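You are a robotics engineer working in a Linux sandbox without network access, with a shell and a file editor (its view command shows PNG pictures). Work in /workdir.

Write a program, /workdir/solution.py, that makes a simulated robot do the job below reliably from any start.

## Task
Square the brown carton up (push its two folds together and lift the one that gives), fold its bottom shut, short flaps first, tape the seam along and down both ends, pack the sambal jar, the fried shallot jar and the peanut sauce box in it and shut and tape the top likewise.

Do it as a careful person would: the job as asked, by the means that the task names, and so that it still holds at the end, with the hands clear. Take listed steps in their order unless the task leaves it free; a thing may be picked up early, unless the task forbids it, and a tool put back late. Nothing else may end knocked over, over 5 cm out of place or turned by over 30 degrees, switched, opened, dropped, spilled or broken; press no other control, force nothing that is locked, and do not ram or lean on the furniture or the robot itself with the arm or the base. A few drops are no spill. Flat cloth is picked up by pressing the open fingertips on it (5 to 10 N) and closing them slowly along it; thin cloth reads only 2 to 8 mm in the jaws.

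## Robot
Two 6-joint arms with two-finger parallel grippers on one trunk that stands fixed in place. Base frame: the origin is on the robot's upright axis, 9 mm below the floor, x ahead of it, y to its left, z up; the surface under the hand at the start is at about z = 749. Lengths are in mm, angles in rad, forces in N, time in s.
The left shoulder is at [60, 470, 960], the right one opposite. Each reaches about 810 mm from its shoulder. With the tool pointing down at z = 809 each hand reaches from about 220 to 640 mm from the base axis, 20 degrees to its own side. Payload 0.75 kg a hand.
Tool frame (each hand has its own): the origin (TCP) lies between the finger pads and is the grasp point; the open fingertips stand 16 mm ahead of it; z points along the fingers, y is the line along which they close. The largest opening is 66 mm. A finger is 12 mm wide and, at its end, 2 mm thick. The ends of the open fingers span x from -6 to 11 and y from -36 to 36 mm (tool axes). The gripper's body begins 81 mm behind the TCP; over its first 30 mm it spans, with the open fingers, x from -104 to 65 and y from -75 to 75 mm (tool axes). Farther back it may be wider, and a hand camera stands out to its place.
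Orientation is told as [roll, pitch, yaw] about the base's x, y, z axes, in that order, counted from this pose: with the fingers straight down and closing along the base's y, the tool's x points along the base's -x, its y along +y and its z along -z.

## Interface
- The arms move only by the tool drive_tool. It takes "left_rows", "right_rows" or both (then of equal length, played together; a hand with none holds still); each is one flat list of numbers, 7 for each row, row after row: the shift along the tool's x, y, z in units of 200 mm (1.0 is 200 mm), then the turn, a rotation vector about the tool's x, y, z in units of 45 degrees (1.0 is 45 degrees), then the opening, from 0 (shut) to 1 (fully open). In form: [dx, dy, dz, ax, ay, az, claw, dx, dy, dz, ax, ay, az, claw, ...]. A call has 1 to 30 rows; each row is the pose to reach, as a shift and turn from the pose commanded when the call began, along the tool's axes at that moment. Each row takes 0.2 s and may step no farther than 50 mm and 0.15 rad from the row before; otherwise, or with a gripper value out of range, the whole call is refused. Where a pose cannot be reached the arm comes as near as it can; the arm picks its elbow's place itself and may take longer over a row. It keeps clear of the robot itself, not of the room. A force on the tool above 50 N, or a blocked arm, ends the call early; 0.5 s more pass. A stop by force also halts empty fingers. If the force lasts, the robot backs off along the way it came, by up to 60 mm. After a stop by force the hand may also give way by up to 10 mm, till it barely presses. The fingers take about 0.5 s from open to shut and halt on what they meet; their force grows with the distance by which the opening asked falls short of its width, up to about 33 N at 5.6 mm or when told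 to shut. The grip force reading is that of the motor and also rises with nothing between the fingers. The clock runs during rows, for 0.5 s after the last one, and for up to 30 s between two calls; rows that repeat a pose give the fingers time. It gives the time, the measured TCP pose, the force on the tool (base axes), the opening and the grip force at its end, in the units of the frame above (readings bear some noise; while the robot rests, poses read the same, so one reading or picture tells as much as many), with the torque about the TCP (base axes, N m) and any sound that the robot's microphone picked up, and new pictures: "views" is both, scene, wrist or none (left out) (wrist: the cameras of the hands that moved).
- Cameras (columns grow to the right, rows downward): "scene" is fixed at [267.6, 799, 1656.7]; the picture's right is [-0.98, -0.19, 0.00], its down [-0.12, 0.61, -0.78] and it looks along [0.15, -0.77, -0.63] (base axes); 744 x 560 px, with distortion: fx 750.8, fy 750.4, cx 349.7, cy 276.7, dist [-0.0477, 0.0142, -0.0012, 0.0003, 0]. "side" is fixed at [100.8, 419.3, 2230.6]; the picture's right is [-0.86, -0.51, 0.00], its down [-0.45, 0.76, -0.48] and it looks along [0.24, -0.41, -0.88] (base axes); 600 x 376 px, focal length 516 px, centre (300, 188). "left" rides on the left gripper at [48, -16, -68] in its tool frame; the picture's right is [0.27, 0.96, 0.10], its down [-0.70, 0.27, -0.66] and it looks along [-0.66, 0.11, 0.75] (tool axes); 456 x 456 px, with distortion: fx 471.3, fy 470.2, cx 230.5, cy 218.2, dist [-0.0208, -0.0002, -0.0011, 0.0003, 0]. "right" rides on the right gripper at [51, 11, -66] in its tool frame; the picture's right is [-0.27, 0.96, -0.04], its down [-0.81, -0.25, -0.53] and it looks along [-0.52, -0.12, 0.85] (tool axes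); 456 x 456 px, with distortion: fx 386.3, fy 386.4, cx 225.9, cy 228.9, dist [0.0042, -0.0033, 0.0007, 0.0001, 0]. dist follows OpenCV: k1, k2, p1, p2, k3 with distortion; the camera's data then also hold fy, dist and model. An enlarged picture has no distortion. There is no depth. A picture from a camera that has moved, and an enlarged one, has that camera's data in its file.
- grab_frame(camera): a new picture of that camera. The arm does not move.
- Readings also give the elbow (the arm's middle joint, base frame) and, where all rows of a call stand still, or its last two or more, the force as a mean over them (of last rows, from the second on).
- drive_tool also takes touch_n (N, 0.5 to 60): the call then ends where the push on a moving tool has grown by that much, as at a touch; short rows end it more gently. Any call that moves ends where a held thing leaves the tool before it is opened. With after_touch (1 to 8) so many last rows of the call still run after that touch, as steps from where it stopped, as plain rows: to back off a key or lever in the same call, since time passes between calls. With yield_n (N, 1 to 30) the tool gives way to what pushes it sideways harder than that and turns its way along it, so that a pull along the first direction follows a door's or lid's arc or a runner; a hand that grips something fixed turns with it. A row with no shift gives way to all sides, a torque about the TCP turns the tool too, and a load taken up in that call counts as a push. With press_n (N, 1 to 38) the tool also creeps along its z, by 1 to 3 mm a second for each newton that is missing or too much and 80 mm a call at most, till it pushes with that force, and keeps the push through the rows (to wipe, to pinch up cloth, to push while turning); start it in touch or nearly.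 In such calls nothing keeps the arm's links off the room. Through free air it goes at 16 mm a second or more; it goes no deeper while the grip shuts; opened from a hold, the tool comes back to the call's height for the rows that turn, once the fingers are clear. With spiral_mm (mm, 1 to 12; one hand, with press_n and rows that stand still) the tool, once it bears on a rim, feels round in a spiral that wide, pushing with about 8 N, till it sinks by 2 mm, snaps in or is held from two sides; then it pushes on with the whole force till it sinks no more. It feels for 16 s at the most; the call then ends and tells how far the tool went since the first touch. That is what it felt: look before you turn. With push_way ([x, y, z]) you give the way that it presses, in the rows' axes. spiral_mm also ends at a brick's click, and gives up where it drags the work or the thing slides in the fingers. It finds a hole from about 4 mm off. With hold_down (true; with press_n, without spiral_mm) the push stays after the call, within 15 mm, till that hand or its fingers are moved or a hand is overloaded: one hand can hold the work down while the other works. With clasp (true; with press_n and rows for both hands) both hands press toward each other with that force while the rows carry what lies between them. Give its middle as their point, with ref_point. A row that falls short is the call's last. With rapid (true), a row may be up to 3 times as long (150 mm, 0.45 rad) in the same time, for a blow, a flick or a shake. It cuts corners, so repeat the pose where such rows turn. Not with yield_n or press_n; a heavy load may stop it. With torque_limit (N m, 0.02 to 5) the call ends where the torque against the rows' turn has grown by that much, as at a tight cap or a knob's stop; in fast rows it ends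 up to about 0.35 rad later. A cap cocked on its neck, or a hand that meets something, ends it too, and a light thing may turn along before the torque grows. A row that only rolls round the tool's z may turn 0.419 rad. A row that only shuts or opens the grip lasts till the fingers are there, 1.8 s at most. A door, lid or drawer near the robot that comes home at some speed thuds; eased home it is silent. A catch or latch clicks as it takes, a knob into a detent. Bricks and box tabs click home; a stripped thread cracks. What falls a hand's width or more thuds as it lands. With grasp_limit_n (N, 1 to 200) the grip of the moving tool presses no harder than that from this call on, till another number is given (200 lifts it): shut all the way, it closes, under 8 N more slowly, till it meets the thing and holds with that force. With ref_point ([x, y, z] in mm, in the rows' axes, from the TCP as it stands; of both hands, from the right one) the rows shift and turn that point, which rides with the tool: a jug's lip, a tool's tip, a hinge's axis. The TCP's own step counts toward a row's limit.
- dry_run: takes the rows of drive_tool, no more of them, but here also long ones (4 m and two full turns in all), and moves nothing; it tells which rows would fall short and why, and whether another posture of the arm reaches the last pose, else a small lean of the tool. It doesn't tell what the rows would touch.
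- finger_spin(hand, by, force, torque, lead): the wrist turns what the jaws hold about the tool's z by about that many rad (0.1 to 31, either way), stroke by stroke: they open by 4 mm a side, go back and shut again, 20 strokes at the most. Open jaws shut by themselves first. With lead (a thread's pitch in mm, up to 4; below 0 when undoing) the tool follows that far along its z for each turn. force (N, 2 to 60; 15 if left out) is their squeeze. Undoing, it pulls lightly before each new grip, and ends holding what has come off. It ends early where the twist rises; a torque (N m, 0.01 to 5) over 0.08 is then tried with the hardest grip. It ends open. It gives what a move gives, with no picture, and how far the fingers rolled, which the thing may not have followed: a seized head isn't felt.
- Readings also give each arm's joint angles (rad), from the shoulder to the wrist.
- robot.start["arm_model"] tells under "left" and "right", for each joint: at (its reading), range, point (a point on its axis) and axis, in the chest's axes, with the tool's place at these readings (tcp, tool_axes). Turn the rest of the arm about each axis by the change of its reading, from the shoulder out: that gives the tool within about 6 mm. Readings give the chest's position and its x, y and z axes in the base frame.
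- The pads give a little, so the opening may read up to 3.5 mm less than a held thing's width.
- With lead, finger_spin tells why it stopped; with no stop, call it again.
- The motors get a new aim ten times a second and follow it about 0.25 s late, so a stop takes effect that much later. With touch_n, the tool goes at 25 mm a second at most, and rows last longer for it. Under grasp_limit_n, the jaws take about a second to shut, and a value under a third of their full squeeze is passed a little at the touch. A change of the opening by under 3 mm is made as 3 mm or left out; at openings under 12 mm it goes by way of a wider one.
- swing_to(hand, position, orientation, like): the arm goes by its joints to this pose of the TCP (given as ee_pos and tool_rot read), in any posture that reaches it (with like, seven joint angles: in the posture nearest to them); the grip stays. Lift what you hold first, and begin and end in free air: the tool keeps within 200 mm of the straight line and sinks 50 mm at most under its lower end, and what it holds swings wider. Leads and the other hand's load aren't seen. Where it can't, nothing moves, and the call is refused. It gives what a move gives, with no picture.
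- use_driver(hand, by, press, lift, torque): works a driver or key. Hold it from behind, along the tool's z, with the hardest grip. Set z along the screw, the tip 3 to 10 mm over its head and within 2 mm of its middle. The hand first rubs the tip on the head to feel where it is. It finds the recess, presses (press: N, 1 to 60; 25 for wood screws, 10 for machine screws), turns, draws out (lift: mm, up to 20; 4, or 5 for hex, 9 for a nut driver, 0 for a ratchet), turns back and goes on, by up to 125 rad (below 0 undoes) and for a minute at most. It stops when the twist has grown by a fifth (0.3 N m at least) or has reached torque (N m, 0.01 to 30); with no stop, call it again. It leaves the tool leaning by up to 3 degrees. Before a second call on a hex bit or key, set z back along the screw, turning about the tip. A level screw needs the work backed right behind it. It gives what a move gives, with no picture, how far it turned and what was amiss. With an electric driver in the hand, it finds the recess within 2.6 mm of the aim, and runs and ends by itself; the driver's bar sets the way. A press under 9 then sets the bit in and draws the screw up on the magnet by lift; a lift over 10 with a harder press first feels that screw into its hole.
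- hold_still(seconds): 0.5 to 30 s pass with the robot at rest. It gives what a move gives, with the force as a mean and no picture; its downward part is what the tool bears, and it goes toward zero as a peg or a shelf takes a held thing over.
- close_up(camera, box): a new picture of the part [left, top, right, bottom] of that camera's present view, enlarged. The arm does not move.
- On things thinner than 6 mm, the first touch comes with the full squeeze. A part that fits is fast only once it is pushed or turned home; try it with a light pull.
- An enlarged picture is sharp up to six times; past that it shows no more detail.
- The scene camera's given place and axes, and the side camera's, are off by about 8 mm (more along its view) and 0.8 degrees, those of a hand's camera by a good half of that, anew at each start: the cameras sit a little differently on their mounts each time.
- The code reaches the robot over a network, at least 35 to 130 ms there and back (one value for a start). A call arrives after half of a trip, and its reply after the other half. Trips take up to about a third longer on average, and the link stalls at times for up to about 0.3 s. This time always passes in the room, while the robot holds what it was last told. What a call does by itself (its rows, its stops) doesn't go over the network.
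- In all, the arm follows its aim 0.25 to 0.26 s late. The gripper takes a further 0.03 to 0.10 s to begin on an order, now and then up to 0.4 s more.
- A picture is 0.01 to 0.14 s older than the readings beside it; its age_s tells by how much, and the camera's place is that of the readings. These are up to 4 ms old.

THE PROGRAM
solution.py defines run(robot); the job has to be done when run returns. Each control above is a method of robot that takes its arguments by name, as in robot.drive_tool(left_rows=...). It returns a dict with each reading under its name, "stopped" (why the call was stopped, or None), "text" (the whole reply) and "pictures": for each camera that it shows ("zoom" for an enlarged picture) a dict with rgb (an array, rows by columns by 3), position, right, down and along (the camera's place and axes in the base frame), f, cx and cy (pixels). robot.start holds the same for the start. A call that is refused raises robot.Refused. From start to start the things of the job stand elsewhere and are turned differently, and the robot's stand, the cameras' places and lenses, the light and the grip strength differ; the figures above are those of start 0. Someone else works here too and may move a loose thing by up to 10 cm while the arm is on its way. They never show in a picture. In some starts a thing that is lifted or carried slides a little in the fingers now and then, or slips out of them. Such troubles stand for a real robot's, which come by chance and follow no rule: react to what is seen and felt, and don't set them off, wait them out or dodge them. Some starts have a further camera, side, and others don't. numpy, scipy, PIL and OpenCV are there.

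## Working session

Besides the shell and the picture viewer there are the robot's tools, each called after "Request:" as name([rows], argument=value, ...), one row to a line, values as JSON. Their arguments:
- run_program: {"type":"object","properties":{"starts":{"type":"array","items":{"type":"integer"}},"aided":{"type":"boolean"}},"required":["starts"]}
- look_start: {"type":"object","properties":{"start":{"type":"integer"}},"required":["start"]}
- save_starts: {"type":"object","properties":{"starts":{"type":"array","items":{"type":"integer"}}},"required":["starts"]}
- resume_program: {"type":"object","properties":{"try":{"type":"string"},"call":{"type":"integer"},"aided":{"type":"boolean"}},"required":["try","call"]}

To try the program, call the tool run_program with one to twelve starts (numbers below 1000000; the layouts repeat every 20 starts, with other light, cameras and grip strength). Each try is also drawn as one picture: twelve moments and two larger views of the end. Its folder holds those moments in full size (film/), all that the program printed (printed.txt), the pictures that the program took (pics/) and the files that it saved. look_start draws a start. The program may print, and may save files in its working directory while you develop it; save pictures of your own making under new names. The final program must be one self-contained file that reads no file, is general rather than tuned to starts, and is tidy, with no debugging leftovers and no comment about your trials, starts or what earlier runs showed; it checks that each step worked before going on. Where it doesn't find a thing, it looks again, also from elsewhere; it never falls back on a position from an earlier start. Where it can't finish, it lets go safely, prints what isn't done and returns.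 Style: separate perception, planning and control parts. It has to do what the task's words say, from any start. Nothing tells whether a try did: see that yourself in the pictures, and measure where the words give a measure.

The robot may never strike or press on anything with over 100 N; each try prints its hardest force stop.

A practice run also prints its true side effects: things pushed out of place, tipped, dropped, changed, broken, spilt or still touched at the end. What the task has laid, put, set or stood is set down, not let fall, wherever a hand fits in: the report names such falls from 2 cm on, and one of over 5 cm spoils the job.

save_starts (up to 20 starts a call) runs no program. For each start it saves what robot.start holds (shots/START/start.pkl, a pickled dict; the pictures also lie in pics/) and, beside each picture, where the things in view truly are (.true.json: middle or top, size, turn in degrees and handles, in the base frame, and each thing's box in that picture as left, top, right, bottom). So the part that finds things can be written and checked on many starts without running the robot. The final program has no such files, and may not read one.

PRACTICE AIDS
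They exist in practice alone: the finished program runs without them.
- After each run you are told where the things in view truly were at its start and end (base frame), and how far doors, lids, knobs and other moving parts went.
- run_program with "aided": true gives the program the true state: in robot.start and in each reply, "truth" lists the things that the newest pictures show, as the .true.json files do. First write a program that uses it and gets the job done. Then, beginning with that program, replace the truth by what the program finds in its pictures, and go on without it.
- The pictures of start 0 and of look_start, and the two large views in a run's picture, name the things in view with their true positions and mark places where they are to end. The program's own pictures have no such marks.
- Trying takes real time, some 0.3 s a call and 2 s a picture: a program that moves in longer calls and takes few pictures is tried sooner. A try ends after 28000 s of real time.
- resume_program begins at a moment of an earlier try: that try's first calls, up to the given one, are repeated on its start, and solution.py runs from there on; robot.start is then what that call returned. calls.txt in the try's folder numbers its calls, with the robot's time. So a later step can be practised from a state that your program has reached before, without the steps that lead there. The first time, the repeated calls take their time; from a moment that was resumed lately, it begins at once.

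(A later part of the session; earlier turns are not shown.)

```bash
cd /workdir && cat src/c_control.py src/g_route.py
```

```text
# ======================================================================================
# Control
# ======================================================================================

class Stopped(Trouble):
    """The robot ended a move by itself."""


@dataclass
class Drive:
    """What one arm has been told."""
    goal: np.ndarray                 # the joint readings wished for
    sent: np.ndarray                 # the pose last commanded
    claw: float = 1.
    way: np.ndarray = field(default_factory=lambda: np.zeros(6))     # each joint's last direction
    trim: np.ndarray = field(default_factory=lambda: np.zeros(6))    # learned from its lag
    push: np.ndarray = field(default_factory=lambda: np.zeros(3))    # force, in N
    point: tuple = (0, 0, FINGERTIP)                                 # where on the tool it acts
    load: tuple = (0., (0, 0, 0))
    held: np.ndarray = None          # spheres that cover what it holds, in the tool's frame
    width: float = 0.                # of what it holds
    twist: float = 0.


class Rig:
    """Drives both arms along joint paths, making up for their friction and sag."""

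    ROW_TIME, MAX_ROWS = .2, 30
    PRY = (0, 3.5, 6.5, 12), rad([0, 14, 21, 28])      # how far the fingers part as a bar turns between them

    def __init__(self, robot):
        self.robot = robot
        self.reading, self.sounds = robot.start, ""
        self.arms = {h: Arm(h, robot.start) for h in HANDS}
        self.drives = {h: Drive(self.joints(h), self.arms[h].read_pose(self.reading), self.opening(h) / OPENING)
                       for h in HANDS}

    def joints(self, hand):
        return self.arms[hand].read_joints(self.reading)

    def tool(self, hand):
        return self.arms[hand].tool(self.joints(hand))

    def tips(self, hand):
        return apply(self.tool(hand), FINGERTIP * UP)

    def goal(self, hand):
        return self.arms[hand].tool(self.drives[hand].goal)

    def lag(self, hand):
        """How far the tool is from where it is wished."""
        return self.tips(hand) - apply(self.goal(hand), FINGERTIP * UP)

    def opening(self, hand):
        return float(np.clip(self.reading[hand + "_opening"], 0, OPENING))

    def wait(self, seconds):
        self.reading = self.robot.hold_still(seconds=seconds)

    def _command(self, hand, q):
        """The pose to command so that the joints come to read q."""
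        arm, drive = self.arms[hand], self.drives[hand]
        step = q - drive.goal
        drive.way = np.clip(drive.way + step / .002, -1, 1)
        drive.trim = drive.trim * np.exp(-np.abs(step).max() / .6)
        drive.goal = q
        torque = arm.weight_torque(q, drive.load)
        ahead = drive.way * (arm.FRICTION + arm.LOAD_FRICTION * np.abs(torque)) - arm.SAG * torque + drive.trim
        if drive.push.any():
            ahead += arm.levers(q, drive.point) @ drive.push / arm.STIFFNESS
        return arm.tool(np.clip(q + ahead, arm.low + .003, arm.high - .003), ideal=True)

    def _send(self, rows, **options):
        """Play rows of (pose, claw) for each hand, splitting steps and calls that are too long."""
        played = {h: [(self.drives[h].sent, None)] for h in rows}
        for row in zip(*rows.values()):
            last = [played[h][-1][0] for h in rows]
            parts = 1 + int(max(max(np.divide(gap(a, b), (48, .145))) for a, (b, _) in zip(last, row)))
            for hand, a, (b, claw) in zip(rows, last, row):
                played[hand] += [(blend(a, b, (i + 1) / parts), claw) for i in range(parts)]
        count = len(next(iter(played.values()))) - 1
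        for chunk in np.array_split(np.arange(1, count + 1), -(-count // self.MAX_ROWS)):
            arguments = {}
            for hand in rows:
                back, flat = inv(self.drives[hand].sent), []
                for pose, claw in (played[hand][i] for i in chunk):
                    step = back @ pose
                    flat += [*(step[:3, 3] / 200), *(logm(step[:3, :3]) / rad(45)), claw]
                    self.drives[hand].sent, self.drives[hand].claw = pose, claw
                arguments[hand + "_rows"] = [float(v) for v in flat]
            self.reading = self.robot.drive_tool(**arguments, **options)
            self.sounds += str(self.reading.get("heard") or "")
            short = [line for line in self.reading["text"].splitlines() if "out of reach" in line]
            if self.reading["stopped"] or short:
                for hand in rows:
                    self.restart(hand, known=bool(self.reading["stopped"]))
                raise Stopped(self.reading["stopped"] or short[0])

    def restart(self, hand, known=False):
        """Go on from where an arm has come to rest; unless its commanded pose is known to be that, command it anew."""
        arm, drive = self.arms[hand], self.drives[hand]
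        drive.goal, drive.sent = self.joints(hand), arm.read_pose(self.reading)
        drive.way, drive.trim, drive.push = np.zeros(6), np.zeros(6), np.zeros(3)
        if not known:
            self.swing(hand, drive.goal)

    def swing(self, hand, q):
        """Take an arm by its joints to a posture close by; tells whether the robot did."""
        drive = self.drives[hand]
        before, pose = drive.goal, self._command(hand, q)
        try:
            self.reading = self.robot.swing_to(
                hand=hand, position=pose[:3, 3].tolist(), like=np.insert(q * self.arms[hand].sign, 2, 0).tolist(),
                orientation=Rotation.from_matrix(pose[:3, :3] @ TOOL_DOWN).as_euler("xyz").tolist())
        except self.robot.Refused:
            drive.goal = before
            return False
        drive.sent = pose
        if self.reading["stopped"]:
            self.restart(hand, known=True)
            raise Stopped(self.reading["stopped"])
        return True

    def traverse(self, hand, path, speed):
        """Follow a joint path through free air. Rows cannot take the wrist through straight, so there it swings."""
        bent = np.flatnonzero(np.abs(path[:, 4]) > .16)
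        bent = np.unique(np.r_[0, bent, len(path) - 1])
        first = 0
        for a, b in itertools.pairwise(bent):
            if b > a + 1 or path[a, 4] * path[b, 4] < 0:
                if a > first:
                    self.play({hand: path[first:a + 1]}, speed)
                first = b if self.swing(hand, path[b]) else a
        if first < len(path) - 1:
            self.play({hand: path[first:]}, speed)

    def play(self, paths, speed=150., push=None, opening=None, **options):
        """Move along joint paths (of equal length if both hands move), starting and ending gently.

        On the way, the force with which a hand pushes changes to the one given for it in push,
        and the fingers go to the opening, if one is given.
        """
        effort = 0
        for hand, path in paths.items():
            poses = self.arms[hand].tool(path)
            distance, angle = gap(poses[:-1], poses[1:])
            turn = np.maximum(angle, .6 * np.abs(np.diff(path, axis=0)).max(1))
            effort = np.maximum(effort, np.maximum(distance / speed, turn / min(.65, speed / 180)))
        clock = np.r_[0, np.cumsum(effort + 1e-6)]
        forces = {h: (self.drives[h].push, (push or {}).get(h, self.drives[h].push)) for h in paths}
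        count = int(np.ceil(max(clock[-1] / self.ROW_TIME, *(norm(b - a) / 4 for a, b in forces.values())))) + 2
        pace = np.minimum(np.minimum(np.arange(1, count + 1), np.arange(count, 0, -1)), 3)
        times = np.cumsum(pace) / pace.sum() * clock[-1]
        rows = {h: [] for h in paths}
        for hand, path in paths.items():
            samples = np.array([np.interp(times, clock, column) for column in np.transpose(path)]).T
            drive = self.drives[hand]
            claws = np.interp(times, clock[[0, -1]], (drive.claw, drive.claw if opening is None else opening / OPENING))
            for q, drive.push, claw in zip(samples, np.linspace(*forces[hand], count + 1)[1:], claws):
                rows[hand].append((self._command(hand, q), claw))
        self._send(rows, **options)

    def lines(self, ways):
        """Joint paths of equal length that take each hand straight through its poses."""
        legs = {h: [self.drives[h].goal[None]] for h in ways}
        for poses in zip(*ways.values(), strict=True):
            found = [self.arms[h].follow(legs[h][-1][-1], [pose]) for h, pose in zip(ways, poses)]
            for hand, path in zip(ways, found):
                if path is None:
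                    raise Trouble(f"a way of the {hand} hand is out of its reach")
            share = np.linspace(0, 1, max(map(len, found)))[1:]
            for hand, path in zip(ways, found):
                legs[hand].append(np.array([np.interp(share, np.linspace(0, 1, len(path)), c) for c in path.T]).T)
        return {h: np.concatenate(leg) for h, leg in legs.items()}

    def move(self, ways, speed=100., settle=False, **options):
        """Take each hand straight to a pose, or through a list of poses."""
        self.play(self.lines({h: w if isinstance(w, list) else [w] for h, w in ways.items()}), speed, **options)
        if settle:
            self.settle(*ways)

    def move_by(self, hand, step, speed=100., **options):
        self.move({hand: shift(step) @ self.goal(hand)}, speed, **options)

    def press(self, forces):
        """Change the force with which hands push, where they are."""
        self.play({h: np.array([self.drives[h].goal] * 2) for h in forces}, push=forces)

    def settle(self, *hands, within=1.2):
        """In free air, work off what the joints still lag."""
        for _ in range(4):
            rows = {}
            for hand in hands:
                drive = self.drives[hand]
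                distance, angle = gap(self.tool(hand), self.goal(hand))
                if max(distance, 150 * angle) > within:
                    lag = drive.goal - self.joints(hand)
                    off = np.abs(lag) > .0012
                    drive.trim = np.clip(drive.trim + .85 * lag * off, -.05, .05)
                    drive.way = np.where(off, np.sign(lag), drive.way)
                    rows[hand] = [(self._command(hand, drive.goal), drive.claw)] * 2
            if not rows:
                return
            self._send(rows)

    def relax(self, *hands):
        self.press({hand: np.zeros(3) for hand in hands})

    def _fingers(self, hand, opening, force, rows):
        self._send({hand: [(self.drives[hand].sent, opening / OPENING)] * rows}, grasp_limit_n=force)

    def open(self, hand, opening):
        if abs(opening - self.drives[hand].claw * OPENING) > 1:
            self._fingers(hand, opening, 200, 4)

    def grip(self, hand, force=200):
        """Shut the fingers with at most a force; gives the width of what they hold."""
        self._fingers(hand, 0, force, 8)
        return self.opening(hand)

    def take(self, hand, spheres, mass, balance, point):
        """From now on a hand bears a thing: its spheres, mass, centre of mass and the point at which it pushes."""
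        drive, back = self.drives[hand], inv(self.goal(hand))
        drive.held = np.c_[apply(back, spheres[:, :3]), spheres[:, 3]]
        drive.load, drive.point, drive.width = (mass, apply(back, balance)), apply(back, point), self.opening(hand)

    def holds(self, hand):
        return self.drives[hand].held is not None and self.opening(hand) > self.drives[hand].width - 8

    def twist(self, hand):
        """How far a held thing has given way about the tool's z, as told by how far it pries the fingers apart."""
        drive, R = self.drives[hand], self.tool(hand)[:3, :3]
        mass, balance = drive.load
        pushed, weighed = np.cross(drive.point, -drive.push @ R)[2], np.cross(balance, -9.81 * mass * UP @ R)[2]
        way = pushed if abs(pushed) > 300 else drive.twist if abs(drive.twist) > .04 else pushed + weighed
        drive.twist = np.sign(way) * np.interp(self.opening(hand) - drive.width, *self.PRY)
        return drive.twist

    def release(self, hand, opening):
        drive = self.drives[hand]
        drive.held, drive.load, drive.point = None, Drive.load, Drive.point
        self.relax(hand)
        self.open(hand, opening)

# ======================================================================================
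# Planning: clearance and routes through free air
# ======================================================================================

TRUNK = Box.spanning((-400, -700, 0), (182, 700, 838))
ROOM = [TRUNK,
        Box.spanning((-900, -2000, 0), (-130, 2000, 3000)),
        Box.spanning((-900, -2000, 1480), (2000, 2000, 3000)),
        Box.spanning((-900, -2000, 0), (2000, -870, 3000)),
        Box.spanning((-900, 870, 0), (2000, 2000, 3000)),
        Box.spanning((780, -2000, 0), (2000, 2000, 3000)),
        Box.spanning((710, -2000, 1000), (2000, 2000, 3000))]
# Until the table is surveyed, the arms keep high over it, and higher still over its back.
TABLE_HEIGHT = 741.
UNSURVEYED = [Box.spanning((150, -1200, 0), (1500, 900, 850)), Box.spanning((620, -800, 0), (1500, 400, 1040))]
# The parts of the table (middle, half widths) in which things are looked for.
GOODS_AREA, GUN_AREA = ((470, 120), (290, 420)), ((460, -520), (290, 420))
# Places (x, y) at which the hands look in the survey, and the headings of their looks in degrees.
SURVEY = {"left": [(350, 420, 20), (560, 420, 50), (600, 240, -20), (430, 80, -40)],
          "right": [(420, -640, -20), (600, -380, 0), (580, -120, 40)]}


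class Space:
    """What one arm has to keep clear of: boxes, and the other arm in a posture."""

    ARM_GAP = 15.

    def __init__(self, rig, hand, boxes, other=None, opening=None, held=None):
        self.arm, drive, rest = rig.arms[hand], rig.drives[hand], rig.drives[OTHER[hand]]
        self.boxes = ROOM + list(boxes)
        self.opening = rig.opening(hand) if opening is None else opening
        self.held = drive.held if held is None else held
        centres, radii = rig.arms[OTHER[hand]].spheres(rest.goal if other is None else other,
                                                       rig.opening(OTHER[hand]), rest.held)
        self.other = centres[0], radii + self.ARM_GAP

    def clearances(self, postures):
        """For each posture, how far each of the arm's spheres is from anything."""
        centres, radii = self.arm.spheres(postures, self.opening, self.held)
        others, sizes = self.other
        square = (centres ** 2).sum(-1)[..., None] - 2 * centres @ others.T + (others ** 2).sum(-1)
        nearest = (np.sqrt(np.maximum(square, 0)) - sizes).min(-1)
        for box in self.boxes:
            nearest = np.minimum(nearest, box.distance(centres))
        return nearest - radii

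    def clearance(self, postures):
        return self.clearances(postures).min()

    def rate(self, poses, room=20.):
        """How well the arm can go through some poses (up to 1; below 0, not at all), and in which posture it begins.

        The rating falls near the joints' ends and with less room than this round the arm.
        """
        best = (-np.inf, None)
        for q in self.arm.postures(poses[0]):
            path = self.arm.follow(q, poses[1:], 30.)
            if path is not None and self.arm.unfolded(path).all():
                ease = min(self.arm.leeway(path).min() / .3, self.clearance(path) / room, 1)
                if ease * (1 if q[4] > 0 else .7) > best[0]:
                    best = (ease * (1 if q[4] > 0 else .7), q)
        return best

    def route(self, start, goal, margin=25.):
        """A joint path that keeps the margin, or near its ends as much as they have themselves."""
        ends = np.array([start, goal])
        at_ends = self.clearances(ends)
        places = self.arm.spheres(ends, self.opening, self.held)[0]
        weights = vec(600, 600, 450, 250, 300, 150) + (0 if self.held is None else 100)

        def line(a, b):
            return np.linspace(a, b, int(norm((b - a) * weights) / 22) + 2)

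        def free(a, b):
            path = line(a, b)
            for postures in (path[4::8], path):
                if len(postures):
                    centres = self.arm.spheres(postures, self.opening, self.held)[0]
                    need = np.minimum(*(c - 1.5 + .2 * norm(centres - p) for c, p in zip(at_ends, places)))
                    if (self.clearances(postures) < np.minimum(need, margin)).any():
                        return False
                    if not self.arm.unfolded(postures).all():
                        return False
            return True

        corners = [start, goal] if free(start, goal) else self._search(start, goal, free, weights)
        return np.concatenate([line(a, b) for a, b in itertools.pairwise(corners)])

    def _search(self, start, goal, free, weights):
        """Corners of a free path, from two random trees grown toward each other."""
        random = np.random.default_rng(0)
        spread = vec(.5, .7, .7, .8, .7, .6)
        low = np.maximum(np.minimum(start, goal) - spread, np.maximum(self.arm.low + .05, [-9, -9, .4, -9, -9, -9]))
        high = np.minimum(np.maximum(start, goal) + spread, self.arm.high - .05)
        low[4] = max(low[4], min(.25, start[4], goal[4]))
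        trees = [[[start]], [[goal]]]
        for tree in trees:
            pose = self.arm.tool(tree[0][0])
            for away, distance in itertools.product((UP, -pose[:3, 2]), (50, 120)):
                q = self.arm.joints(shift(distance * away) @ pose, tree[0][0])
                if q is not None and free(tree[0][0], q):
                    tree.append(tree[0] + [q])

        def nearest(tree, q):
            return min(tree, key=lambda branch: norm((branch[-1] - q) * weights))

        for turn in range(2500):
            target = random.uniform(low, high)
            branch = nearest(trees[turn % 2], target)
            q = branch[-1] + (target - branch[-1]) * min(1, random.uniform(40, 300) / norm((target - branch[-1]) * weights))
            if not free(branch[-1], q):
                continue
            trees[turn % 2].append(branch + [q])
            meeting = nearest(trees[1 - turn % 2], q)
            if free(q, meeting[-1]):
                corners = (branch + [q] + meeting[::-1])[::-1 if turn % 2 else 1]
                for _ in range(50):
                    (i, a), (j, b) = (divmod(t, 1) for t in np.sort(random.uniform(0, len(corners) - 1, 2)))
                    i, j = int(i), int(j)
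                    a, b = (corners[k] + t * (corners[k + 1] - corners[k]) for k, t in ((i, a), (j, b)))
                    if i < j and free(a, b):
                        corners = corners[:i + 1] + [a, b] + corners[j + 1:]
                return corners
        raise Trouble(f"the {self.arm.hand} arm finds no free way")


def travel(rig, hand, posture, boxes, speed=220.):
    """Take an arm through free air to a posture."""
    if np.abs(posture - rig.drives[hand].goal).max() > 1e-3:
        rig.traverse(hand, Space(rig, hand, boxes).route(rig.drives[hand].goal, posture), speed)


def viewpoint(cameras, space, target, ray, distance):
    """A free posture in which a hand's camera looks at a point, about along a ray and from a distance, or None."""
    random, arm = np.random.default_rng(0), space.arm
    back, upright = inv(cameras.mount(arm.hand)), UP + unit(level(target - arm.shoulder))
    for spread in np.linspace(0, 1, 600):
        look = unit(ray + .4 * spread * random.normal(size=3))
        camera = frame(aim(look, y=upright + 8 * spread * random.normal(size=3)),
                       target - distance * (1 + .2 * spread * random.normal()) * look)
        q = arm.joints(camera @ spin(0, -.1) @ back)
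        if q is not None and arm.leeway(q) > .12 and abs(q[3]) < 1.9 and arm.unfolded(q) and space.clearance(q) > 40:
            return q
    return None


def viewpoints(cameras, space, target, seed, count=60):
    """Random free postures in which a hand's camera looks at a point from above."""
    random, arm, found = np.random.default_rng(seed), space.arm, []
    back = inv(cameras.mount(arm.hand))
    for _ in range(60 * count):
        ray = unit(random.normal(size=3))
        if ray[2] > -.55:
            continue
        camera = frame(aim(ray, x=random.normal(size=3)), target - random.uniform(330, 560) * ray)
        q = arm.joints(camera @ spin(0, -.1) @ back)
        if q is not None and arm.leeway(q) > .12 and abs(q[3]) < 1.7 and abs(q[5]) < 2.2 \
                and arm.unfolded(q) and space.clearance(q) > 45:
            found.append(q)
            if len(found) == count:
                break
    return np.reshape(found, (-1, 6))


def most_varied(postures, count, first):
    """Some postures that differ most from each other, in an order that keeps the ways short."""
    weights = vec(1.5, 1.5, 1.5, 1, 1.5, .7)
    chosen = list(postures[:1])
    while len(chosen) < min(count, len(postures)):
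        chosen.append(max(postures, key=lambda q: norm((np.array(chosen) - q) * weights).min()))
    tour = [first]
    while chosen:
        tour.append(chosen.pop(int(np.argmin(norm(np.array(chosen) - tour[-1])))))
    return tour[1:]
```

```bash
cd /workdir && cat exp/real.py src/dev.py tmp/why.py tmp/mock.py t.sh ls.sh; ls runs | tail -30
```

```text
def note(eyes,kind,V,*more):
    tap=eyes.rig.robot; keep(f'see{tap.n:03}_{kind}',dict(views=V,scene=eyes.scene,off=getattr(eyes,'off',np.eye(4)),truth=tap.truth,true=tap.K,more=more,n=tap.n))
def terr(eyes,t):
    tap=eyes.rig.robot; off=getattr(eyes,'off',np.eye(4))
    if t is None: return 'NONE'
    if not tap.truth: return ints(t.pose[:3,3])
    if isinstance(t,Carton): K=tap.K; return f'e{ints((t.pose-off@K.pose)[:3,3])} y{deg(wrap(heading(t.pose[:,0])-heading(K.pose[:,0]))):.0f} s{deg(t.skew-K.skew):.0f} f{ints(deg(t.flaps[0]-K.flaps[0]))}'
    return min((ints(t.pose[:2,3]-apply(off,g['centre'])[:2]) for n,g in tap.truth.items() if n in GOODS+('red tape gun',)),key=lambda s:norm(vec(*eval(s))))
def spy(eyes):
    G=globals(); tap=eyes.rig.robot; last=[0]; su=surest
    def s2(sight,things,enough): r=su(sight,things,enough); last[0]=max([sight.agreement(t) for t in things]+[0]); return r
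    G['surest']=s2
    fr=find_roller
    def fr2(v,g):
        r=fr(v,g); D=true_gun_in_hand(tap); note(eyes,'roller',[v],g,D); print(f'  [{tap.n}] roller',r,D and ints(apply(D[0],Gun.ROLLER)-Gun.ROLLER),f='see.txt'); return r
    G['find_roller']=fr2
    def wrapf(name):
        f=G[name]
        def g(*a,**k):
            a=(*a,*k.values())
            V=a[0].views if name=='find_near' else a[1] if name=='calibrate' else a[0]; t0=time.process_time()
            if name not in('find_jars','find_box','find_gun') or eyes.scene.corner is not None: note(eyes,name[5:],V,*(a[1:] if name!='calibrate' else (a[0],a[2])),*([a[0].others] if name=='find_near' else []))
            r=f(*a); dt=time.process_time()-t0; cams=''.join(v.camera[0 if v.camera in HANDS else 1] for v in V)
            if name=='calibrate':
                if tap.truth: eyes.off=shift(r[0][:3,3]-(tap.K.base(tap.truth['sambal jar']['foot_top_z'][0])@shift(70,0,0))[:3,3])
                print('calibrated',len(r[1]),len(V),ints(getattr(eyes,'off',np.eye(4))[:3,3]))
            elif name!='find_fixtures': print(f'  [{tap.n}] {name} {cams} {type(a[1]).__name__[:4]} {last[0]:.2f}',[terr(eyes,t) for t in (r if isinstance(r,list) else [r])],f'{dt:.0f}s',f='see.txt')
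            return r
        G[name]=g
    for name in('calibrate','find_near','find_jars','find_box','find_gun','find_carton','find_fixtures'): wrapf(name)
def run(robot):
    tap=Tap(robot)
    if RESUME: job,i,tap.n,T=min((fetch('/workdir/runs/'+p,tap) for p in RESUME.split(',')),key=lambda s:abs(s[0].rig.reading['time']-robot.start['time'])+norm(vec(*s[0].rig.reading['left_ee_pos'])-robot.start['left_ee_pos'])); tap.truth={**T,**{k:dict(t,n=tap.n) for k,t in tap.truth.items()}}; job.rig.reading=robot.start; tap.K=tap.K or job.scene.carton
    else: job,i=Job(tap),0
    tap.rig=job.rig; spy(job.eyes)
    for i,(name,done,act) in list(enumerate(job.steps()))[i:STOP]:
        t0=time.time(); n0=tap.n; s0=len(job.rig.sounds)
        def logged():
            keep(f'state{tap.n}',(job,i,tap.n,tap.truth))
            try: act()
            except Trouble as e: print(f'  @{tap.n}',[(f.name,f.lineno) for f in traceback.extract_tb(e.__traceback__)[2:5]],cstate(tap)); raise
        try: job.achieve(name,done,logged)
        except Exception as e:
            print(f'{n0}-{tap.n} {name} FAILED',repr(e),[(f.name,f.lineno) for f in traceback.extract_tb(e.__traceback__)[2:]],cstate(tap)); keep('fail',(job,i,tap.n,tap.truth))
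            for c in job.eyes.cameras.wide: tap.grab_frame(camera=c)
            return
        S=job.rig.sounds
        print(f'{n0}-{tap.n} {act.__name__} {time.time()-t0:.0f}s',cstate(tap) if 1<i<11 else '',things(tap) if i in(8,) else '',f"rips {S.count('rip')} snaps {S.count('snap')}" if 'tape its' in name else '')

# ---------------- development helpers ----------------
import pickle, time, sys, os, builtins, traceback, io
np.set_printoptions(precision=1, suppress=True, linewidth=200)
def print(*a,f='log.txt'):
    for name in {f,'trace.txt'}:
        with open(name,'a') as o: builtins.print(*a,file=o)
def ints(v): return '('+','.join(str(int(round(x))) for x in v)+')'
class Tap:
    """wraps the robot: counts calls, keeps the truth"""
    def __init__(s,robot,n=0):
        s._r=robot; s.n=n; s.truth={}; s.start=robot.start; s.Refused=robot.Refused; s.rig=None; s.K=None; s._note(robot.start)
    def _note(s,r):
        for t in r.get('truth',[]): s.truth[t['name']]=dict(t,n=s.n)
        s.K=true_carton(s) or s.K
        odd=[l for l in r['text'].split('\n') if not l.startswith(('left_','right_','chest','time','stops so far','taken')) and 'joints allow' not in l and 'times; it has' not in l and l not in('heard: rip','heard: snap') and l]
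        if odd: print('  !!',s.n,odd)
    def __getattr__(s,name):
        f=getattr(s._r,name)
        def call(**kw):
            s.n+=1; r=f(**kw); s._note(r)
            if s.rig and name in('drive_tool','hold_still'):
                s.rig.reading=r; st=[x for x in traceback.extract_stack() if x.name in SKILLS][-1:]
                o=f'[{s.n}] '+''.join(f'{x.name[:6]}:{x.lineno} ' for x in st)+cstate(s)
                for h in HANDS:
                    if h+'_rows' in kw: o+=f" |{h[0]} e{ints(s.rig.lag(h))} p{ints(s.rig.drives[h].push)} o{s.rig.opening(h):.0f}"+(f" tw{deg(s.rig.twist(h)):.0f} F{r[h+'_finger_force']:.0f}" if s.rig.drives[h].held is not None else '')
                if s.rig.drives['right'].held is not None and len(s.rig.drives['right'].held)>5: o+=gstate(s)
                print(o,r.get('heard') or '',f='trace.txt')
            return r
        return call
SKILLS=[n for n in vars(Skills) if n not in('begin','begin_at_carton','space')]
def fresh(tap): return {k[13:]:t for k,t in tap.truth.items() if k.startswith('brown carton') and t['n']==tap.n}
def true_carton(tap):
    """Carton with z toward its top; None if too little is in view"""
    T=fresh(tap); A={k[13:]:t for k,t in tap.truth.items() if k.startswith('brown carton')}
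    ws=sorted([(t['n'],rad(90-(180-t['now'] if k=='back wall' else t['now']))) for k,t in A.items() if k.endswith('wall')]); sk=ws[-1][1] if ws else rad(88)
    sn,cs=np.sin(sk),np.cos(sk)
    loc={'front':(0,71.8),'back':(140*sn,70-140*cs-1.8),'left':(-100+70*sn-1.8*cs,70-70*cs-1.8*sn),'right':(100+70*sn+1.8*cs,70-70*cs+1.8*sn)}; P,Q=[],[]
    for k,t in T.items():
        w=k.split()
        if k=='': P.append((0,71.8,0)); Q.append(t['centre'])
        elif w[-1]=='wall': P.append((*loc[w[0]],0)); Q.append(t['centre'])
        elif w[-1]=='flap': P.append((*loc[w[0]],(48 if w[0] in('front','back') else 44.2)*(1 if w[1]=='top' else -1))); Q.append(t['pivot'])
    P,Q=np.array(P,float),np.array(Q,float)
    if len(P)<3 or np.linalg.svd(P-P.mean(0))[1][1]<15:
        c=T.get('')
        return Carton.lying(planar(*c['centre'][:2],c['centre'][2]-1.8,rad(c['yaw'])),sk) if c and c['centre'][2]-c['foot_top_z'][0]<5 else None
    R=Rotation.align_vectors(Q-Q.mean(0),P-P.mean(0))[0].as_matrix()
    fl=rad([[A.get(f'{s} {e} flap',{'now':0})['now'] for s in('right','front','left','back')] for e in('top','bottom')])
    K=Carton(frame(R,Q.mean(0)-R@P.mean(0)),fl)
    if R[2,2]<.7: K=K.turned_over(); K.skew=sk
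    return K
def cstate(tap):
    K=tap.K
    if K is None: return 'C?'
    return f'C{ints(K.pose[:3,3])} y{deg(heading(K.pose[:,0])):.0f} t{deg(np.arccos(np.clip(K.pose[2,2],-1,1))):.0f} s{deg(K.skew):.0f} f{ints(deg(K.flaps[0]))}'
def true_gun_in_hand(tap):
    g=tap.truth.get('red tape gun')
    if not g or g['n']!=tap.n: return None
    G=tap.rig.tool('right')@inv(Gun.GRASP); c=apply(inv(G),g['centre']); d=c-apply(inv(G),g['handles'][0])
    a=heading(d)-heading((93,18.5)); b=-np.arctan2(d[2],93)
    return shift(c)@spin(2,a)@spin(1,b)@shift(0,0,-29),deg([a,b])
def gstate(tap):
    K=tap.K; D=true_gun_in_hand(tap); G=tap.rig.tool('right')@inv(Gun.GRASP); V=inv(K.pose) if K else np.eye(4)
    return f' rigid{ints(apply(V@G,Gun.ROLLER))}'+(f' true{ints(apply(V@G@D[0],Gun.ROLLER))} tw{ints(D[1])}' if D else '')
def save_view(v,name,points=(),scale=1):
    im=v.rgb[...,::-1].copy()
    if len(points): im[v.room==0]=im[v.room==0]*.7+np.array([60,0,0])
    if scale!=1: im=cv2.resize(im,None,fx=scale,fy=scale,interpolation=cv2.INTER_CUBIC)
    for P,col in zip(points,((255,0,0),(0,255,0),(0,0,255))):
        for a in (v.project(P)+.5)*scale-.5:
            if np.abs(a).max()<5000: cv2.circle(im,tuple(np.round(a).astype(int)),1,col,-1)
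    cv2.imwrite(name+'.png',im)
class Pk(pickle.Pickler):
    def persistent_id(s,o):
        if isinstance(o,type) and globals().get(o.__name__) is o and o.__module__==Rig.__module__: return o.__name__
        if isinstance(o,Tap): return '*robot'
class Un(pickle.Unpickler):
    def persistent_load(s,p): return s.robot if p=='*robot' else globals()[p]
def keep(name,obj):
    with open(name+'.pkl','wb') as f: Pk(f).dump(obj)
def fetch(path,robot=None):
    u=Un(open(path,'rb')); u.robot=robot; return u.load()
GOODS=('fried shallot jar','sambal jar','peanut sauce box')
def things(tap):
    return ' '.join(f"{n.split()[-2][:4]}{ints(t['centre'])}t{t['tilt']}" for n,t in tap.truth.items() if n in GOODS+('red tape gun',))
def _vget(s): return {k:v for k,v in vars(s).items() if k not in('colour','room','cache')}|{'clear':np.packbits(s.room>0,1)}
def _vset(s,d):
    clear=np.unpackbits(d.pop('clear'),1)[:,:d['rgb'].shape[1]]; T=d['told']
    View.__init__(s,dict(rgb=d['rgb'],f=1,cx=1,cy=1,right=T[:3,0],down=T[:3,1],along=T[:3,2],position=T[:3,3]),d['camera']); vars(s).update(d); s.set_clear(clear)
View.__getstate__=_vget; View.__setstate__=_vset
__name__='x'; exec(open('/workdir/tmp/mock.py').read())
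def refix(job,run):
    d=fetch(glob.glob(f'/workdir/runs/{run}/see*fixtures.pkl')[-1]); job.scene.fixtures=find_fixtures(d['views'],*d['more'])
LOG=[]; _br=best_reach
def best_reach(space,ways,room=20.):
    r=_br(space,ways,room); LOG.append((space,r,[f.name for f in traceback.extract_stack()[-4:-1]])); return r
def why(space,r,st):
    if r.posture is None: print(st,space.arm.hand,'no posture',ints(r.poses[0][:3,3]),ints(r.poses[-1][:3,3])); return
    path=space.arm.follow(r.posture,r.poses[1:],30.); C=space.clearances(path); i,j=np.unravel_index(C.argmin(),C.shape); c,rr=space.arm.spheres(path,space.opening,space.held)
    b=min(space.boxes,key=lambda b:b.distance(c[i,j]))
    print(st,space.arm.hand,f'{r.rating:.2f} leeway {space.arm.leeway(path).min():.2f} clear {C.min():.0f} at {i}/{len(path)} sphere',ints(c[i,j]),rr[j],'tool',ints(apply(inv(space.arm.tool(path[i])),c[i,j])),'box',ints(b.pose[:3,3]),ints(b.half),round(b.distance(c[i,j])-rr[j]))
if len(sys.argv)>1:
  for path in sys.argv[2:]:
    job,i,n,T=fetch('/workdir/runs/'+path,R())
    if path<'057': refix(job,path.split('/')[0])
    LOG.clear(); m=mock(job,i); print(path,m,[(g.name[:4],ints(g.pose[:2,3]),round(deg(heading(g.pose[:,0])))) for g in job.scene.goods.values()])
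    if m!='ok':
        for x in LOG[-int(sys.argv[1]):]: why(*x)
"""offline dry run with a perfect robot and a world that follows the plans: python3 tmp/mock.py RUN/stateN.pkl ..."""
exec(open('/workdir/tmp/t2.py').read()); os.chdir('/tmp/mock')
Rig.joints=lambda s,h: s.drives[h].goal
Rig.opening=lambda s,h: s.drives[h].claw*66 or s.w.get(h,0)
def _grip(s,h,force=200): s.drives[h].claw=0; s.w[h]=21 if force==200 else 44; return s.w[h]
def _open(s,h,o): s.drives[h].claw=o/66; s.w[h]=0
Rig.grip=_grip; Rig.open=_open; Rig.w={}
Rig.lag=lambda s,h: vec(0,0,4*('depth' in sys._getframe(1).f_locals))
class R:
    Refused=KeyError
    def __getattr__(s,n): return lambda **k: dict(stopped=None,text='',heard='rip')
Eyes._confirm=lambda s,n,t,v:t
for n in('find_box','find_jars','find_gun','find_packed','find_carton'): setattr(Eyes,n,lambda *a:None)
Eyes.check_hold=lambda s,*a:Gun.GRASP
Eyes._overview=lambda *a:[]; Cameras.take=lambda *a:None
def mock(job,a=0,b=None):
    for name,done,act in job.steps()[a:b]:
        try:
            for k in range(4):
                if not done(): act()
            assert done()
        except Exception as e: return f'FAIL {name} {e!r} {[(f.name,f.lineno) for f in traceback.extract_tb(e.__traceback__)[1:]]}'
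    return 'ok'
if __name__=='__main__':
  for path in sys.argv[1:]:
    job,i,n,T=fetch('/workdir/runs/'+path,R()); t0=time.time(); print(path,mock(job,i),round(time.time()-t0))
#!/bin/bash
# t.sh from to [width] [run]: trace lines of the last run
R=${4:-$(ls /workdir/runs | tail -1)}
awk -v a=$1 -v b=$2 'match($0,/^\[[0-9]+\]/){n=substr($0,2,RLENGTH-2)+0; if(n>=a&&n<=b)print}' /workdir/runs/$R/trace.txt | cut -c1-${3:-170}
#!/bin/bash
# ls.sh n [width]: logs of the last n runs
for R in $(ls /workdir/runs | tail -$1); do echo "== $R"; grep -v "heard: snap'" /workdir/runs/$R/log.txt | cut -c1-${2:-260}; done
056_start14
056_start2
056_start5
056_start8
056_start9
057_start9
058_start9
059_start9
060_start1
061_start1
062_start25
062_start28
062_start29
062_start34
063_start25
064_start34
065_start25
066_start25
067_start10
067_start13
067_start15
067_start17
067_start20
067_start27
067_start31
067_start32
067_start4
067_start43
067_start56
067_start6
```

```bash
cd /workdir && cat src/e2_wire.py
```

```text
# ======================================================================================
# Perception: finding things by their edges
# ======================================================================================

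def placed(pose, edges):
    """Edges are rows of a point, a tangent and the outward normals of the two faces that meet there."""
    edges = edges @ pose[:3, :3].T
    edges[:, 0] += pose[:3, 3]
    return edges


@functools.cache
def cube_edges(counts):
    axes, rows = np.eye(3), []
    for i, a, b in itertools.product(range(3), (-1, 1), (-1, 1)):
        first, second = a * axes[i - 1], b * axes[i - 2]
        rows += [[first + second + t * axes[i], axes[i], first, second] for t in np.linspace(-1, 1, 2 * counts[i] + 1)[1::2]]
    return np.array(rows)


def box_edges(box, counts):
    edges = cube_edges(tuple(counts)).copy()
    edges[:, 0] *= box.half
    return placed(box.pose, edges)


def ring_edges(pose, centre, radius, count, top=True):
    """The rim of an upright cylinder's top, or else of its foot."""
    out = spin(2, np.arange(count) * 2 * np.pi / count)[:, :3, 0]
    return placed(pose, np.stack([centre + radius * out, np.cross(UP, out), out, 0 * out + UP if top else out], 1))


class Wire:
    """Points on a thing's edges."""

    def __init__(self, thing):
        pose, self.solids = thing.pose, []
        if isinstance(thing, Carton):
            self.solids = thing.panels()
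            parts = [box_edges(panel, (panel.half / 7).astype(int)) for panel in self.solids]
            for end, side in np.argwhere(np.abs(thing.flaps) < .4):      # an unbent crease hardly shows
                flap = 4 + 4 * end + side
                for part, sign in ((parts[side], 1), (parts[flap], -1)):
                    part[(sign * part[:, 2:] @ self.solids[flap].pose[:3, 2]).max(1) > .7, 2:] = 0
            for flap in (4 + FAR, 4 + NEAR) if thing.shut(UPPER) else ():  # the tape's edges show instead of the seam
                tip = self.solids[flap].pose[:3, 2]
                parts[flap][(parts[flap][:, 2:] @ tip).max(1) > .7, 0] -= Gun.TAPE / 2 * tip
        elif isinstance(thing, Gun):
            self.solids = [Box(pose @ shift(Gun.ROLL + 29 * UP), vec(45, 45, 23))]
            parts = [ring_edges(pose, Gun.ROLL + 54 * UP, Gun.ROLL_RADIUS, 36),
                     ring_edges(pose @ shift(Gun.ROLL + 5 * UP) @ spin(1, np.pi), 0, Gun.ROLL_RADIUS, 36)[2:17],
                     ring_edges(pose, Gun.ROLL + 55 * UP, 37, 28),
                     ring_edges(pose, Gun.ROLLER + 26 * UP, Gun.ROLLER_RADIUS, 10),
                     placed(pose, box_edges(Gun.HANDLE, (14, 2, 2)))]
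        elif thing.round:
            lid, height = thing.LID * thing.size[0] / 2, thing.size[2]
            parts = [ring_edges(pose, height * UP, lid, 32), ring_edges(pose, (height - 13.5) * UP, lid, 20, top=False)]
        else:
            parts = [box_edges(thing.box(), (10, 6, 4))]
        edges = np.concatenate(parts)
        self.points, self.tangents, self.faces = edges[:, 0], edges[:, 1], edges[:, 2:]

    def seen(self, view, others=()):
        """Which points neither the thing itself nor some other boxes hide."""
        seen = (np.einsum("nfk,nk->nf", self.faces, unit(view.eye - self.points)) > .1).any(1)
        for box in (*self.solids, *others):
            seen &= ~box.hides(self.points + .4 * self.faces.sum(1), view.eye)
        return seen


def moved(thing, x, y, yaw):
    return replace(thing, pose=shift(x, y, 0) @ about(thing.pose[:3, 3], yaw * UP) @ thing.pose)


class Sight:
    """Some views of a place, in which things are looked for. Boxes round other things may be given."""

    def __init__(self, views, place, others=()):
        self.views, self.others, self.fields = views, others, {}
        self.pixels = [norm(view.eye - place) / view.focal[0] for view in views]

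    def _field(self, index, cell):
        if (index, cell) not in self.fields:
            view, scale = self.views[index], min(1, self.pixels[index] / cell)
            tones, room = (cv2.resize(image, None, fx=scale, fy=scale, interpolation=cv2.INTER_AREA)
                           for image in (view.tones(.5), np.float32(view.room > 1)))
            self.fields[index, cell] = edge_directions(tones, room > .99, .9), scale
        return self.fields[index, cell]

    def _likeness(self, index, wire, cell, offsets, every=1):
        """For each offset of a wire, how much of it lies on edges of a view, at a coarseness (mm)."""
        view = self.views[index]
        seen = np.flatnonzero(wire.seen(view, self.others))[::every]
        if not len(seen):
            return np.zeros(len(offsets))
        x, y = view.outline(wire.points[seen], wire.tangents[seen])[1].T
        directions, scale = self._field(index, cell)
        found = sample(directions, (view.project(wire.points[seen] + offsets[:, None]) + .5) * scale - .5)
        return (found * np.c_[x * x - y * y, 2 * x * y]).sum((1, 2))

    def likeness(self, thing, cell, toll=0.):
        """How much of a thing's edges the views have, less a toll for each edge point that they should show."""
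        wire = Wire(thing)
        return sum(self._likeness(index, wire, cell, np.zeros((1, 3)))[0] - toll * self._shown(index, wire)
                   for index in range(len(self.views)))

    def _shown(self, index, wire):
        return (wire.seen(self.views[index], self.others) & self.views[index].shows(wire.points, 4)).sum()

    def agreement(self, thing):
        """How well (up to 1) a thing's edges lie on those of the views; little, if few of them are shown."""
        wire, total, shown = Wire(thing), 0, 0
        for index, view in enumerate(self.views):
            slack = np.array(list(itertools.product((-1.2, 0, 1.2), repeat=2))) @ view.pose[:3, :2].T
            total += self._likeness(index, wire, 1.2, slack).max()
            shown += self._shown(index, wire)
        return total / max(shown, 24)

    def candidates(self, thing, half, yaws, cell, count):
        """The likeliest places for a thing within some half widths of where it is, turned by one of some angles."""
        offsets = Plan(np.zeros(3), half, 1.5 * cell).points.reshape(-1, 3)
        wires = [Wire(moved(thing, 0, 0, yaw)) for yaw in yaws]
        scores = np.array([sum(self._likeness(index, wire, cell, offsets, 1 + len(wire.points) // 400)
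                               for index in range(len(self.views))) for wire in wires])
        best, found = scores.max(0), []
        for _ in range(count):
            k = best.argmax()
            found.append(moved(thing, *offsets[k, :2], yaws[scores[:, k].argmax()]))
            best[norm(offsets - offsets[k]) < 5 * cell] = -np.inf
        return found

    def fit(self, make, doubt, reaches=(6, 4, 2.5, 2)):
        """The thing, made from unknowns with some doubt about zero, whose edges lie best on those of the views.

        Each view may be off by a little on its own.
        """
        count, scale = len(doubt), np.r_[doubt, [1.5] * 2 * len(self.views)]
        unknowns = 0 * scale

        def shifted(points, v):
            return [points + view.pose[:3, :2] @ step for view, step in zip(self.views, v[count:].reshape(-1, 2))]

        def misses(v):
            each = zip(found, shifted(Wire(make(v[:count])).points, v), self.pixels)
            return np.concatenate([edges.misses(points) * min(1, pixel / .7) for edges, points, pixel in each])

        for reach in reaches:
            wire = Wire(make(unknowns[:count]))
            found = [Edges(view, points, wire.tangents, max(2, round(reach / pixel)), wire.seen(view, self.others))
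                     for view, points, pixel in zip(self.views, shifted(wire.points, unknowns), self.pixels)]
            tight = np.r_[doubt, scale[count:] * min(1, (2.5 / reach) ** 3)]
            unknowns, _ = solve(misses, unknowns, tight, reach / 4, mean=0 * scale, rounds=1)
        return make(unknowns[:count])


def surest(sight, things, enough):
    """The thing that agrees best with the views, or None if it does not agree well enough."""
    score, thing = max(((sight.agreement(thing), thing) for thing in things), key=lambda pair: pair[0], default=(0, None))
    return thing if score > enough else None


def redness(views, jar):
    lid = apply(jar.pose, jar.size[2] * UP)
    return np.median([sample(view.tones(2), view.project(lid))[1] for view in views if view.shows(lid)] or [0])


def fit_good(sight, good, doubt=3.):
    """A good fitted to the views, with some doubt (mm) about its size."""
    def make(v):
        wider = good.size * [1, 1, 0] * v[3] / good.size[1]
        return replace(moved(good, v[0], v[1], 0 if good.round else v[2]), size=good.size + wider + v[4] * UP)
    return sight.fit(make, vec(10, 10, .2, doubt, doubt), (4, 3, 2, 2))


def find_jars(views, place, half):
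    """Jars within some half widths of a place on the table, the surest first."""
    sight, found = Sight(views, place), []
    for height in (70, 75, 80):
        jar = Good("jar", shift(place), vec(54, 54, height), True)
        found += [fit_good(sight, there) for there in sight.candidates(jar, half, [0], 2.6, 4)]
    jars = []
    for score, jar in sorted(((sight.agreement(jar), jar) for jar in found), key=lambda pair: -pair[0]):
        if score > .58 and all(gap(jar.pose, other.pose)[0] > 45 for other in jars):
            jars.append(jar)
    return jars


def find_colour(views, place, half, matches):
    """Where within some half widths of a place on the table the views show most of a colour, given as a test of tints."""
    plan, amount = Plan(place + 25 * UP, half, 5.), 0
    for view in views:
        _, red, yellow = np.moveaxis(view.tones(1), -1, 0)
        mask = np.float32(matches(red, yellow) & (view.room > 0))
        amount = amount + np.sqrt(cv2.GaussianBlur(plan.draw(view, mask), (0, 0), 5))
    return plan.points.reshape(-1, 3)[np.argmax(amount)] - 25 * UP


def find_box(views, place, half):
    """The green box within some half widths of a place on the table, or None."""
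    place = find_colour(views, place, half, lambda red, yellow: (red < -.25) & (yellow > 0))
    sight, found = Sight(views, place), []
    box = Good(BOX, shift(place), vec(85, 50, 40), False)
    for rough in sight.candidates(box, (36, 36), rad(np.arange(0, 180, 6)), 3, 2):
        for wider, higher in itertools.product((.94, 1, 1.06), (.95, 1.05)):
            sized = replace(rough, size=box.size * [wider, wider, higher])
            found.append(fit_good(sight, sight.candidates(sized, (12, 12), rad([-3, 0, 3]), 2, 1)[0]))
    return surest(sight, found, .6)


def fit_gun(sight, gun):
    def make(v):
        return moved(replace(gun, pose=gun.pose @ about(Gun.ROLL, v[3] * (gun.quarters == 1) * UP)), *v[:3])
    return sight.fit(make, vec(10, 10, .1, .1))


def find_gun(views, place, half):
    """The tape gun, found by its roll within some half widths of a place on the table, or None."""
    plan = Plan(place + 55 * UP, half, 3.)
    rims = np.concatenate([ring_edges(np.eye(4), 0, radius, 48) for radius in (37, Gun.ROLL_RADIUS)])
    _, roll, _ = plan.match(sum(plan.edge_field(view, 3) for view in views), edge_pattern(rims[:, 0], rims[:, 1]), [0])
    sight = Sight(views, roll[:3, 3])
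    guns = [Gun(roll @ spin(2, yaw) @ shift(-Gun.ROLL - 55 * UP)) for yaw in rad(np.arange(0, 360, 2))]
    return surest(sight, [fit_gun(sight, max(guns, key=lambda gun: sight.likeness(gun, 3)))], .65)


def find_fallen_gun(views, place, half):
    """The tape gun however it rests, found by its red handle within some half widths of a place on the table, or None."""
    place = find_colour(views, place, half, lambda red, yellow: red > .4 + np.maximum(yellow, .4))
    sight, found = Sight(views, place), []
    for gun in Gun.rests(shift(place)):
        for rough in sight.candidates(gun, (170, 170), rad(np.arange(0, 360, 5)), 5, 1 if gun.quarters == 1 else 3):
            found.append(fit_gun(sight, sight.candidates(rough, (9, 9), rad([-2, 0, 2]), 2, 1)[0]))
    return surest(sight, found, .65)


def find_roller(view, gun):
    """How far a hanging gun's roller is off along the gun's x and z, by the tape round it as seen from ahead; or None."""
    down, across = np.mgrid[-50:51, -75:76]
    points = apply(gun.pose, Gun.ROLLER + np.dstack([down, 0 * down, across]))
    warmth, shown = sample(view.tones(1) @ WARMTH, view.project(points)), view.shows(points)
    if not shown.any():
        return None
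    tape = np.sign(warmth - np.percentile(warmth[shown], [40, 95]).mean()) * shown
    band = np.where((np.abs(across) <= Gun.TAPE / 2) & (down <= Gun.ROLLER_RADIUS), 1, -1)[25:-25, 40:-40]
    _, score, _, (column, row) = cv2.minMaxLoc(cv2.matchTemplate(np.float32(tape), np.float32(band), cv2.TM_CCORR))
    return vec(row - 25, 0, column - 40) if score > .5 * band.size else None


def fit_carton(sight, carton):
    """The carton fitted to the views: its place and, as far as they are free, its skew and its upper flaps."""
    def make(v):
        return replace(moved(carton, *v[:3]), skew=carton.skew + v[3], flaps=carton.flaps + [v[4:], np.zeros(4)])
    stiff = carton.skew > rad(80) or carton.shut(UPPER)
    return sight.fit(make, np.r_[10, 10, .1, vec(.05, .1, .1, .1, .1) * (.02 if stiff else 1)], (7, 5, 3, 2, 2))


def reshaped(sight, carton):
    """The carton in the shape that suits the views best: lying, with any skew; standing, with its upper flaps at any angle."""
    def best(shapes):
        return max([carton, *shapes], key=lambda shape: sight.likeness(shape, 2, .15) + 8 * (shape is carton))

    if not carton.standing():
        return best(replace(carton, skew=skew) for skew in rad(np.arange(-44, 90, 3)))
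    for side in (FAR, NEAR, 0, 2):
        this = np.outer([1, 0], np.arange(4) == side)
        carton = best(replace(carton, flaps=np.where(this, angle, carton.flaps)) for angle in rad(np.arange(-90, 91, 5)))
    return carton


def find_carton(views, guesses, others):
    """The carton at or near one of some guesses of its state, or None."""
    sight = Sight(views, guesses[0].bounds().pose[:3, 3], others)

    def search(shapes, half, yaws, count):
        return [fit_carton(sight, sight.candidates(rough, (6, 6), rad([-1.5, 0, 1.5]), 2, 1)[0])
                for shape in shapes for rough in sight.candidates(shape, (half, half), rad(yaws), 4, count)]

    found = search(guesses, 12, np.arange(-6, 7, 2), 1)
    if not surest(sight, found, .5):
        skewed = [] if guesses[-1].standing() else [replace(guesses[-1], skew=skew) for skew in rad(np.arange(-15, 80, 15))]
        found += search(guesses + skewed, 120, np.arange(-30, 31, 3), 2)
    if not surest(sight, found, .35):
        found += search(guesses, 240, np.arange(-88, 90, 4), 2)
    return surest(sight, [fit_carton(sight, reshaped(sight, max(found, key=sight.agreement)))], .37)


def tape_contrast(views, carton):
    """Along the upper seam and down both ends, how much warmer the tape's way looks than the board beside it."""
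    x, _, z = Carton.OUTER
    places = [(vec(along_seam, 0, z), UP) for along_seam in range(-90, 91, 20)]
    places += [(vec(end * x, 0, height), end * X) for end in (-1, 1) for height in (40, 24, 8)]
    points, normals = np.swapaxes(places, 0, 1)
    points, contrast = apply(carton.pose, points + np.multiply.outer([[-12, 12], [-42, 42]], Y)[:, :, None]), 0
    for view in views:
        tape, board = sample(view.tones(2) @ WARMTH, view.project(points)).mean(1)
        facing = (unit(view.eye - points[0, 0]) * (normals @ carton.pose[:3, :3].T)).sum(1) > .2
        contrast = np.maximum(contrast, (tape - board) * (facing & view.shows(points).all((0, 1))))
    return contrast


def find_near(sight, thing):
    """A thing of known size and shape within a centimetre or so of where it is thought to be, or None."""
    round_jar = isinstance(thing, Good) and thing.round
    rough = sight.candidates(thing, (15, 15), [0] if round_jar else rad([-4, -2, 0, 2, 4]), 2, 2)
    doubt = vec(10, 10, 1e-4 if round_jar else .1)
    return surest(sight, [sight.fit(lambda v: moved(there, *v), doubt, (4, 3, 2, 2)) for there in rough], .44)
```

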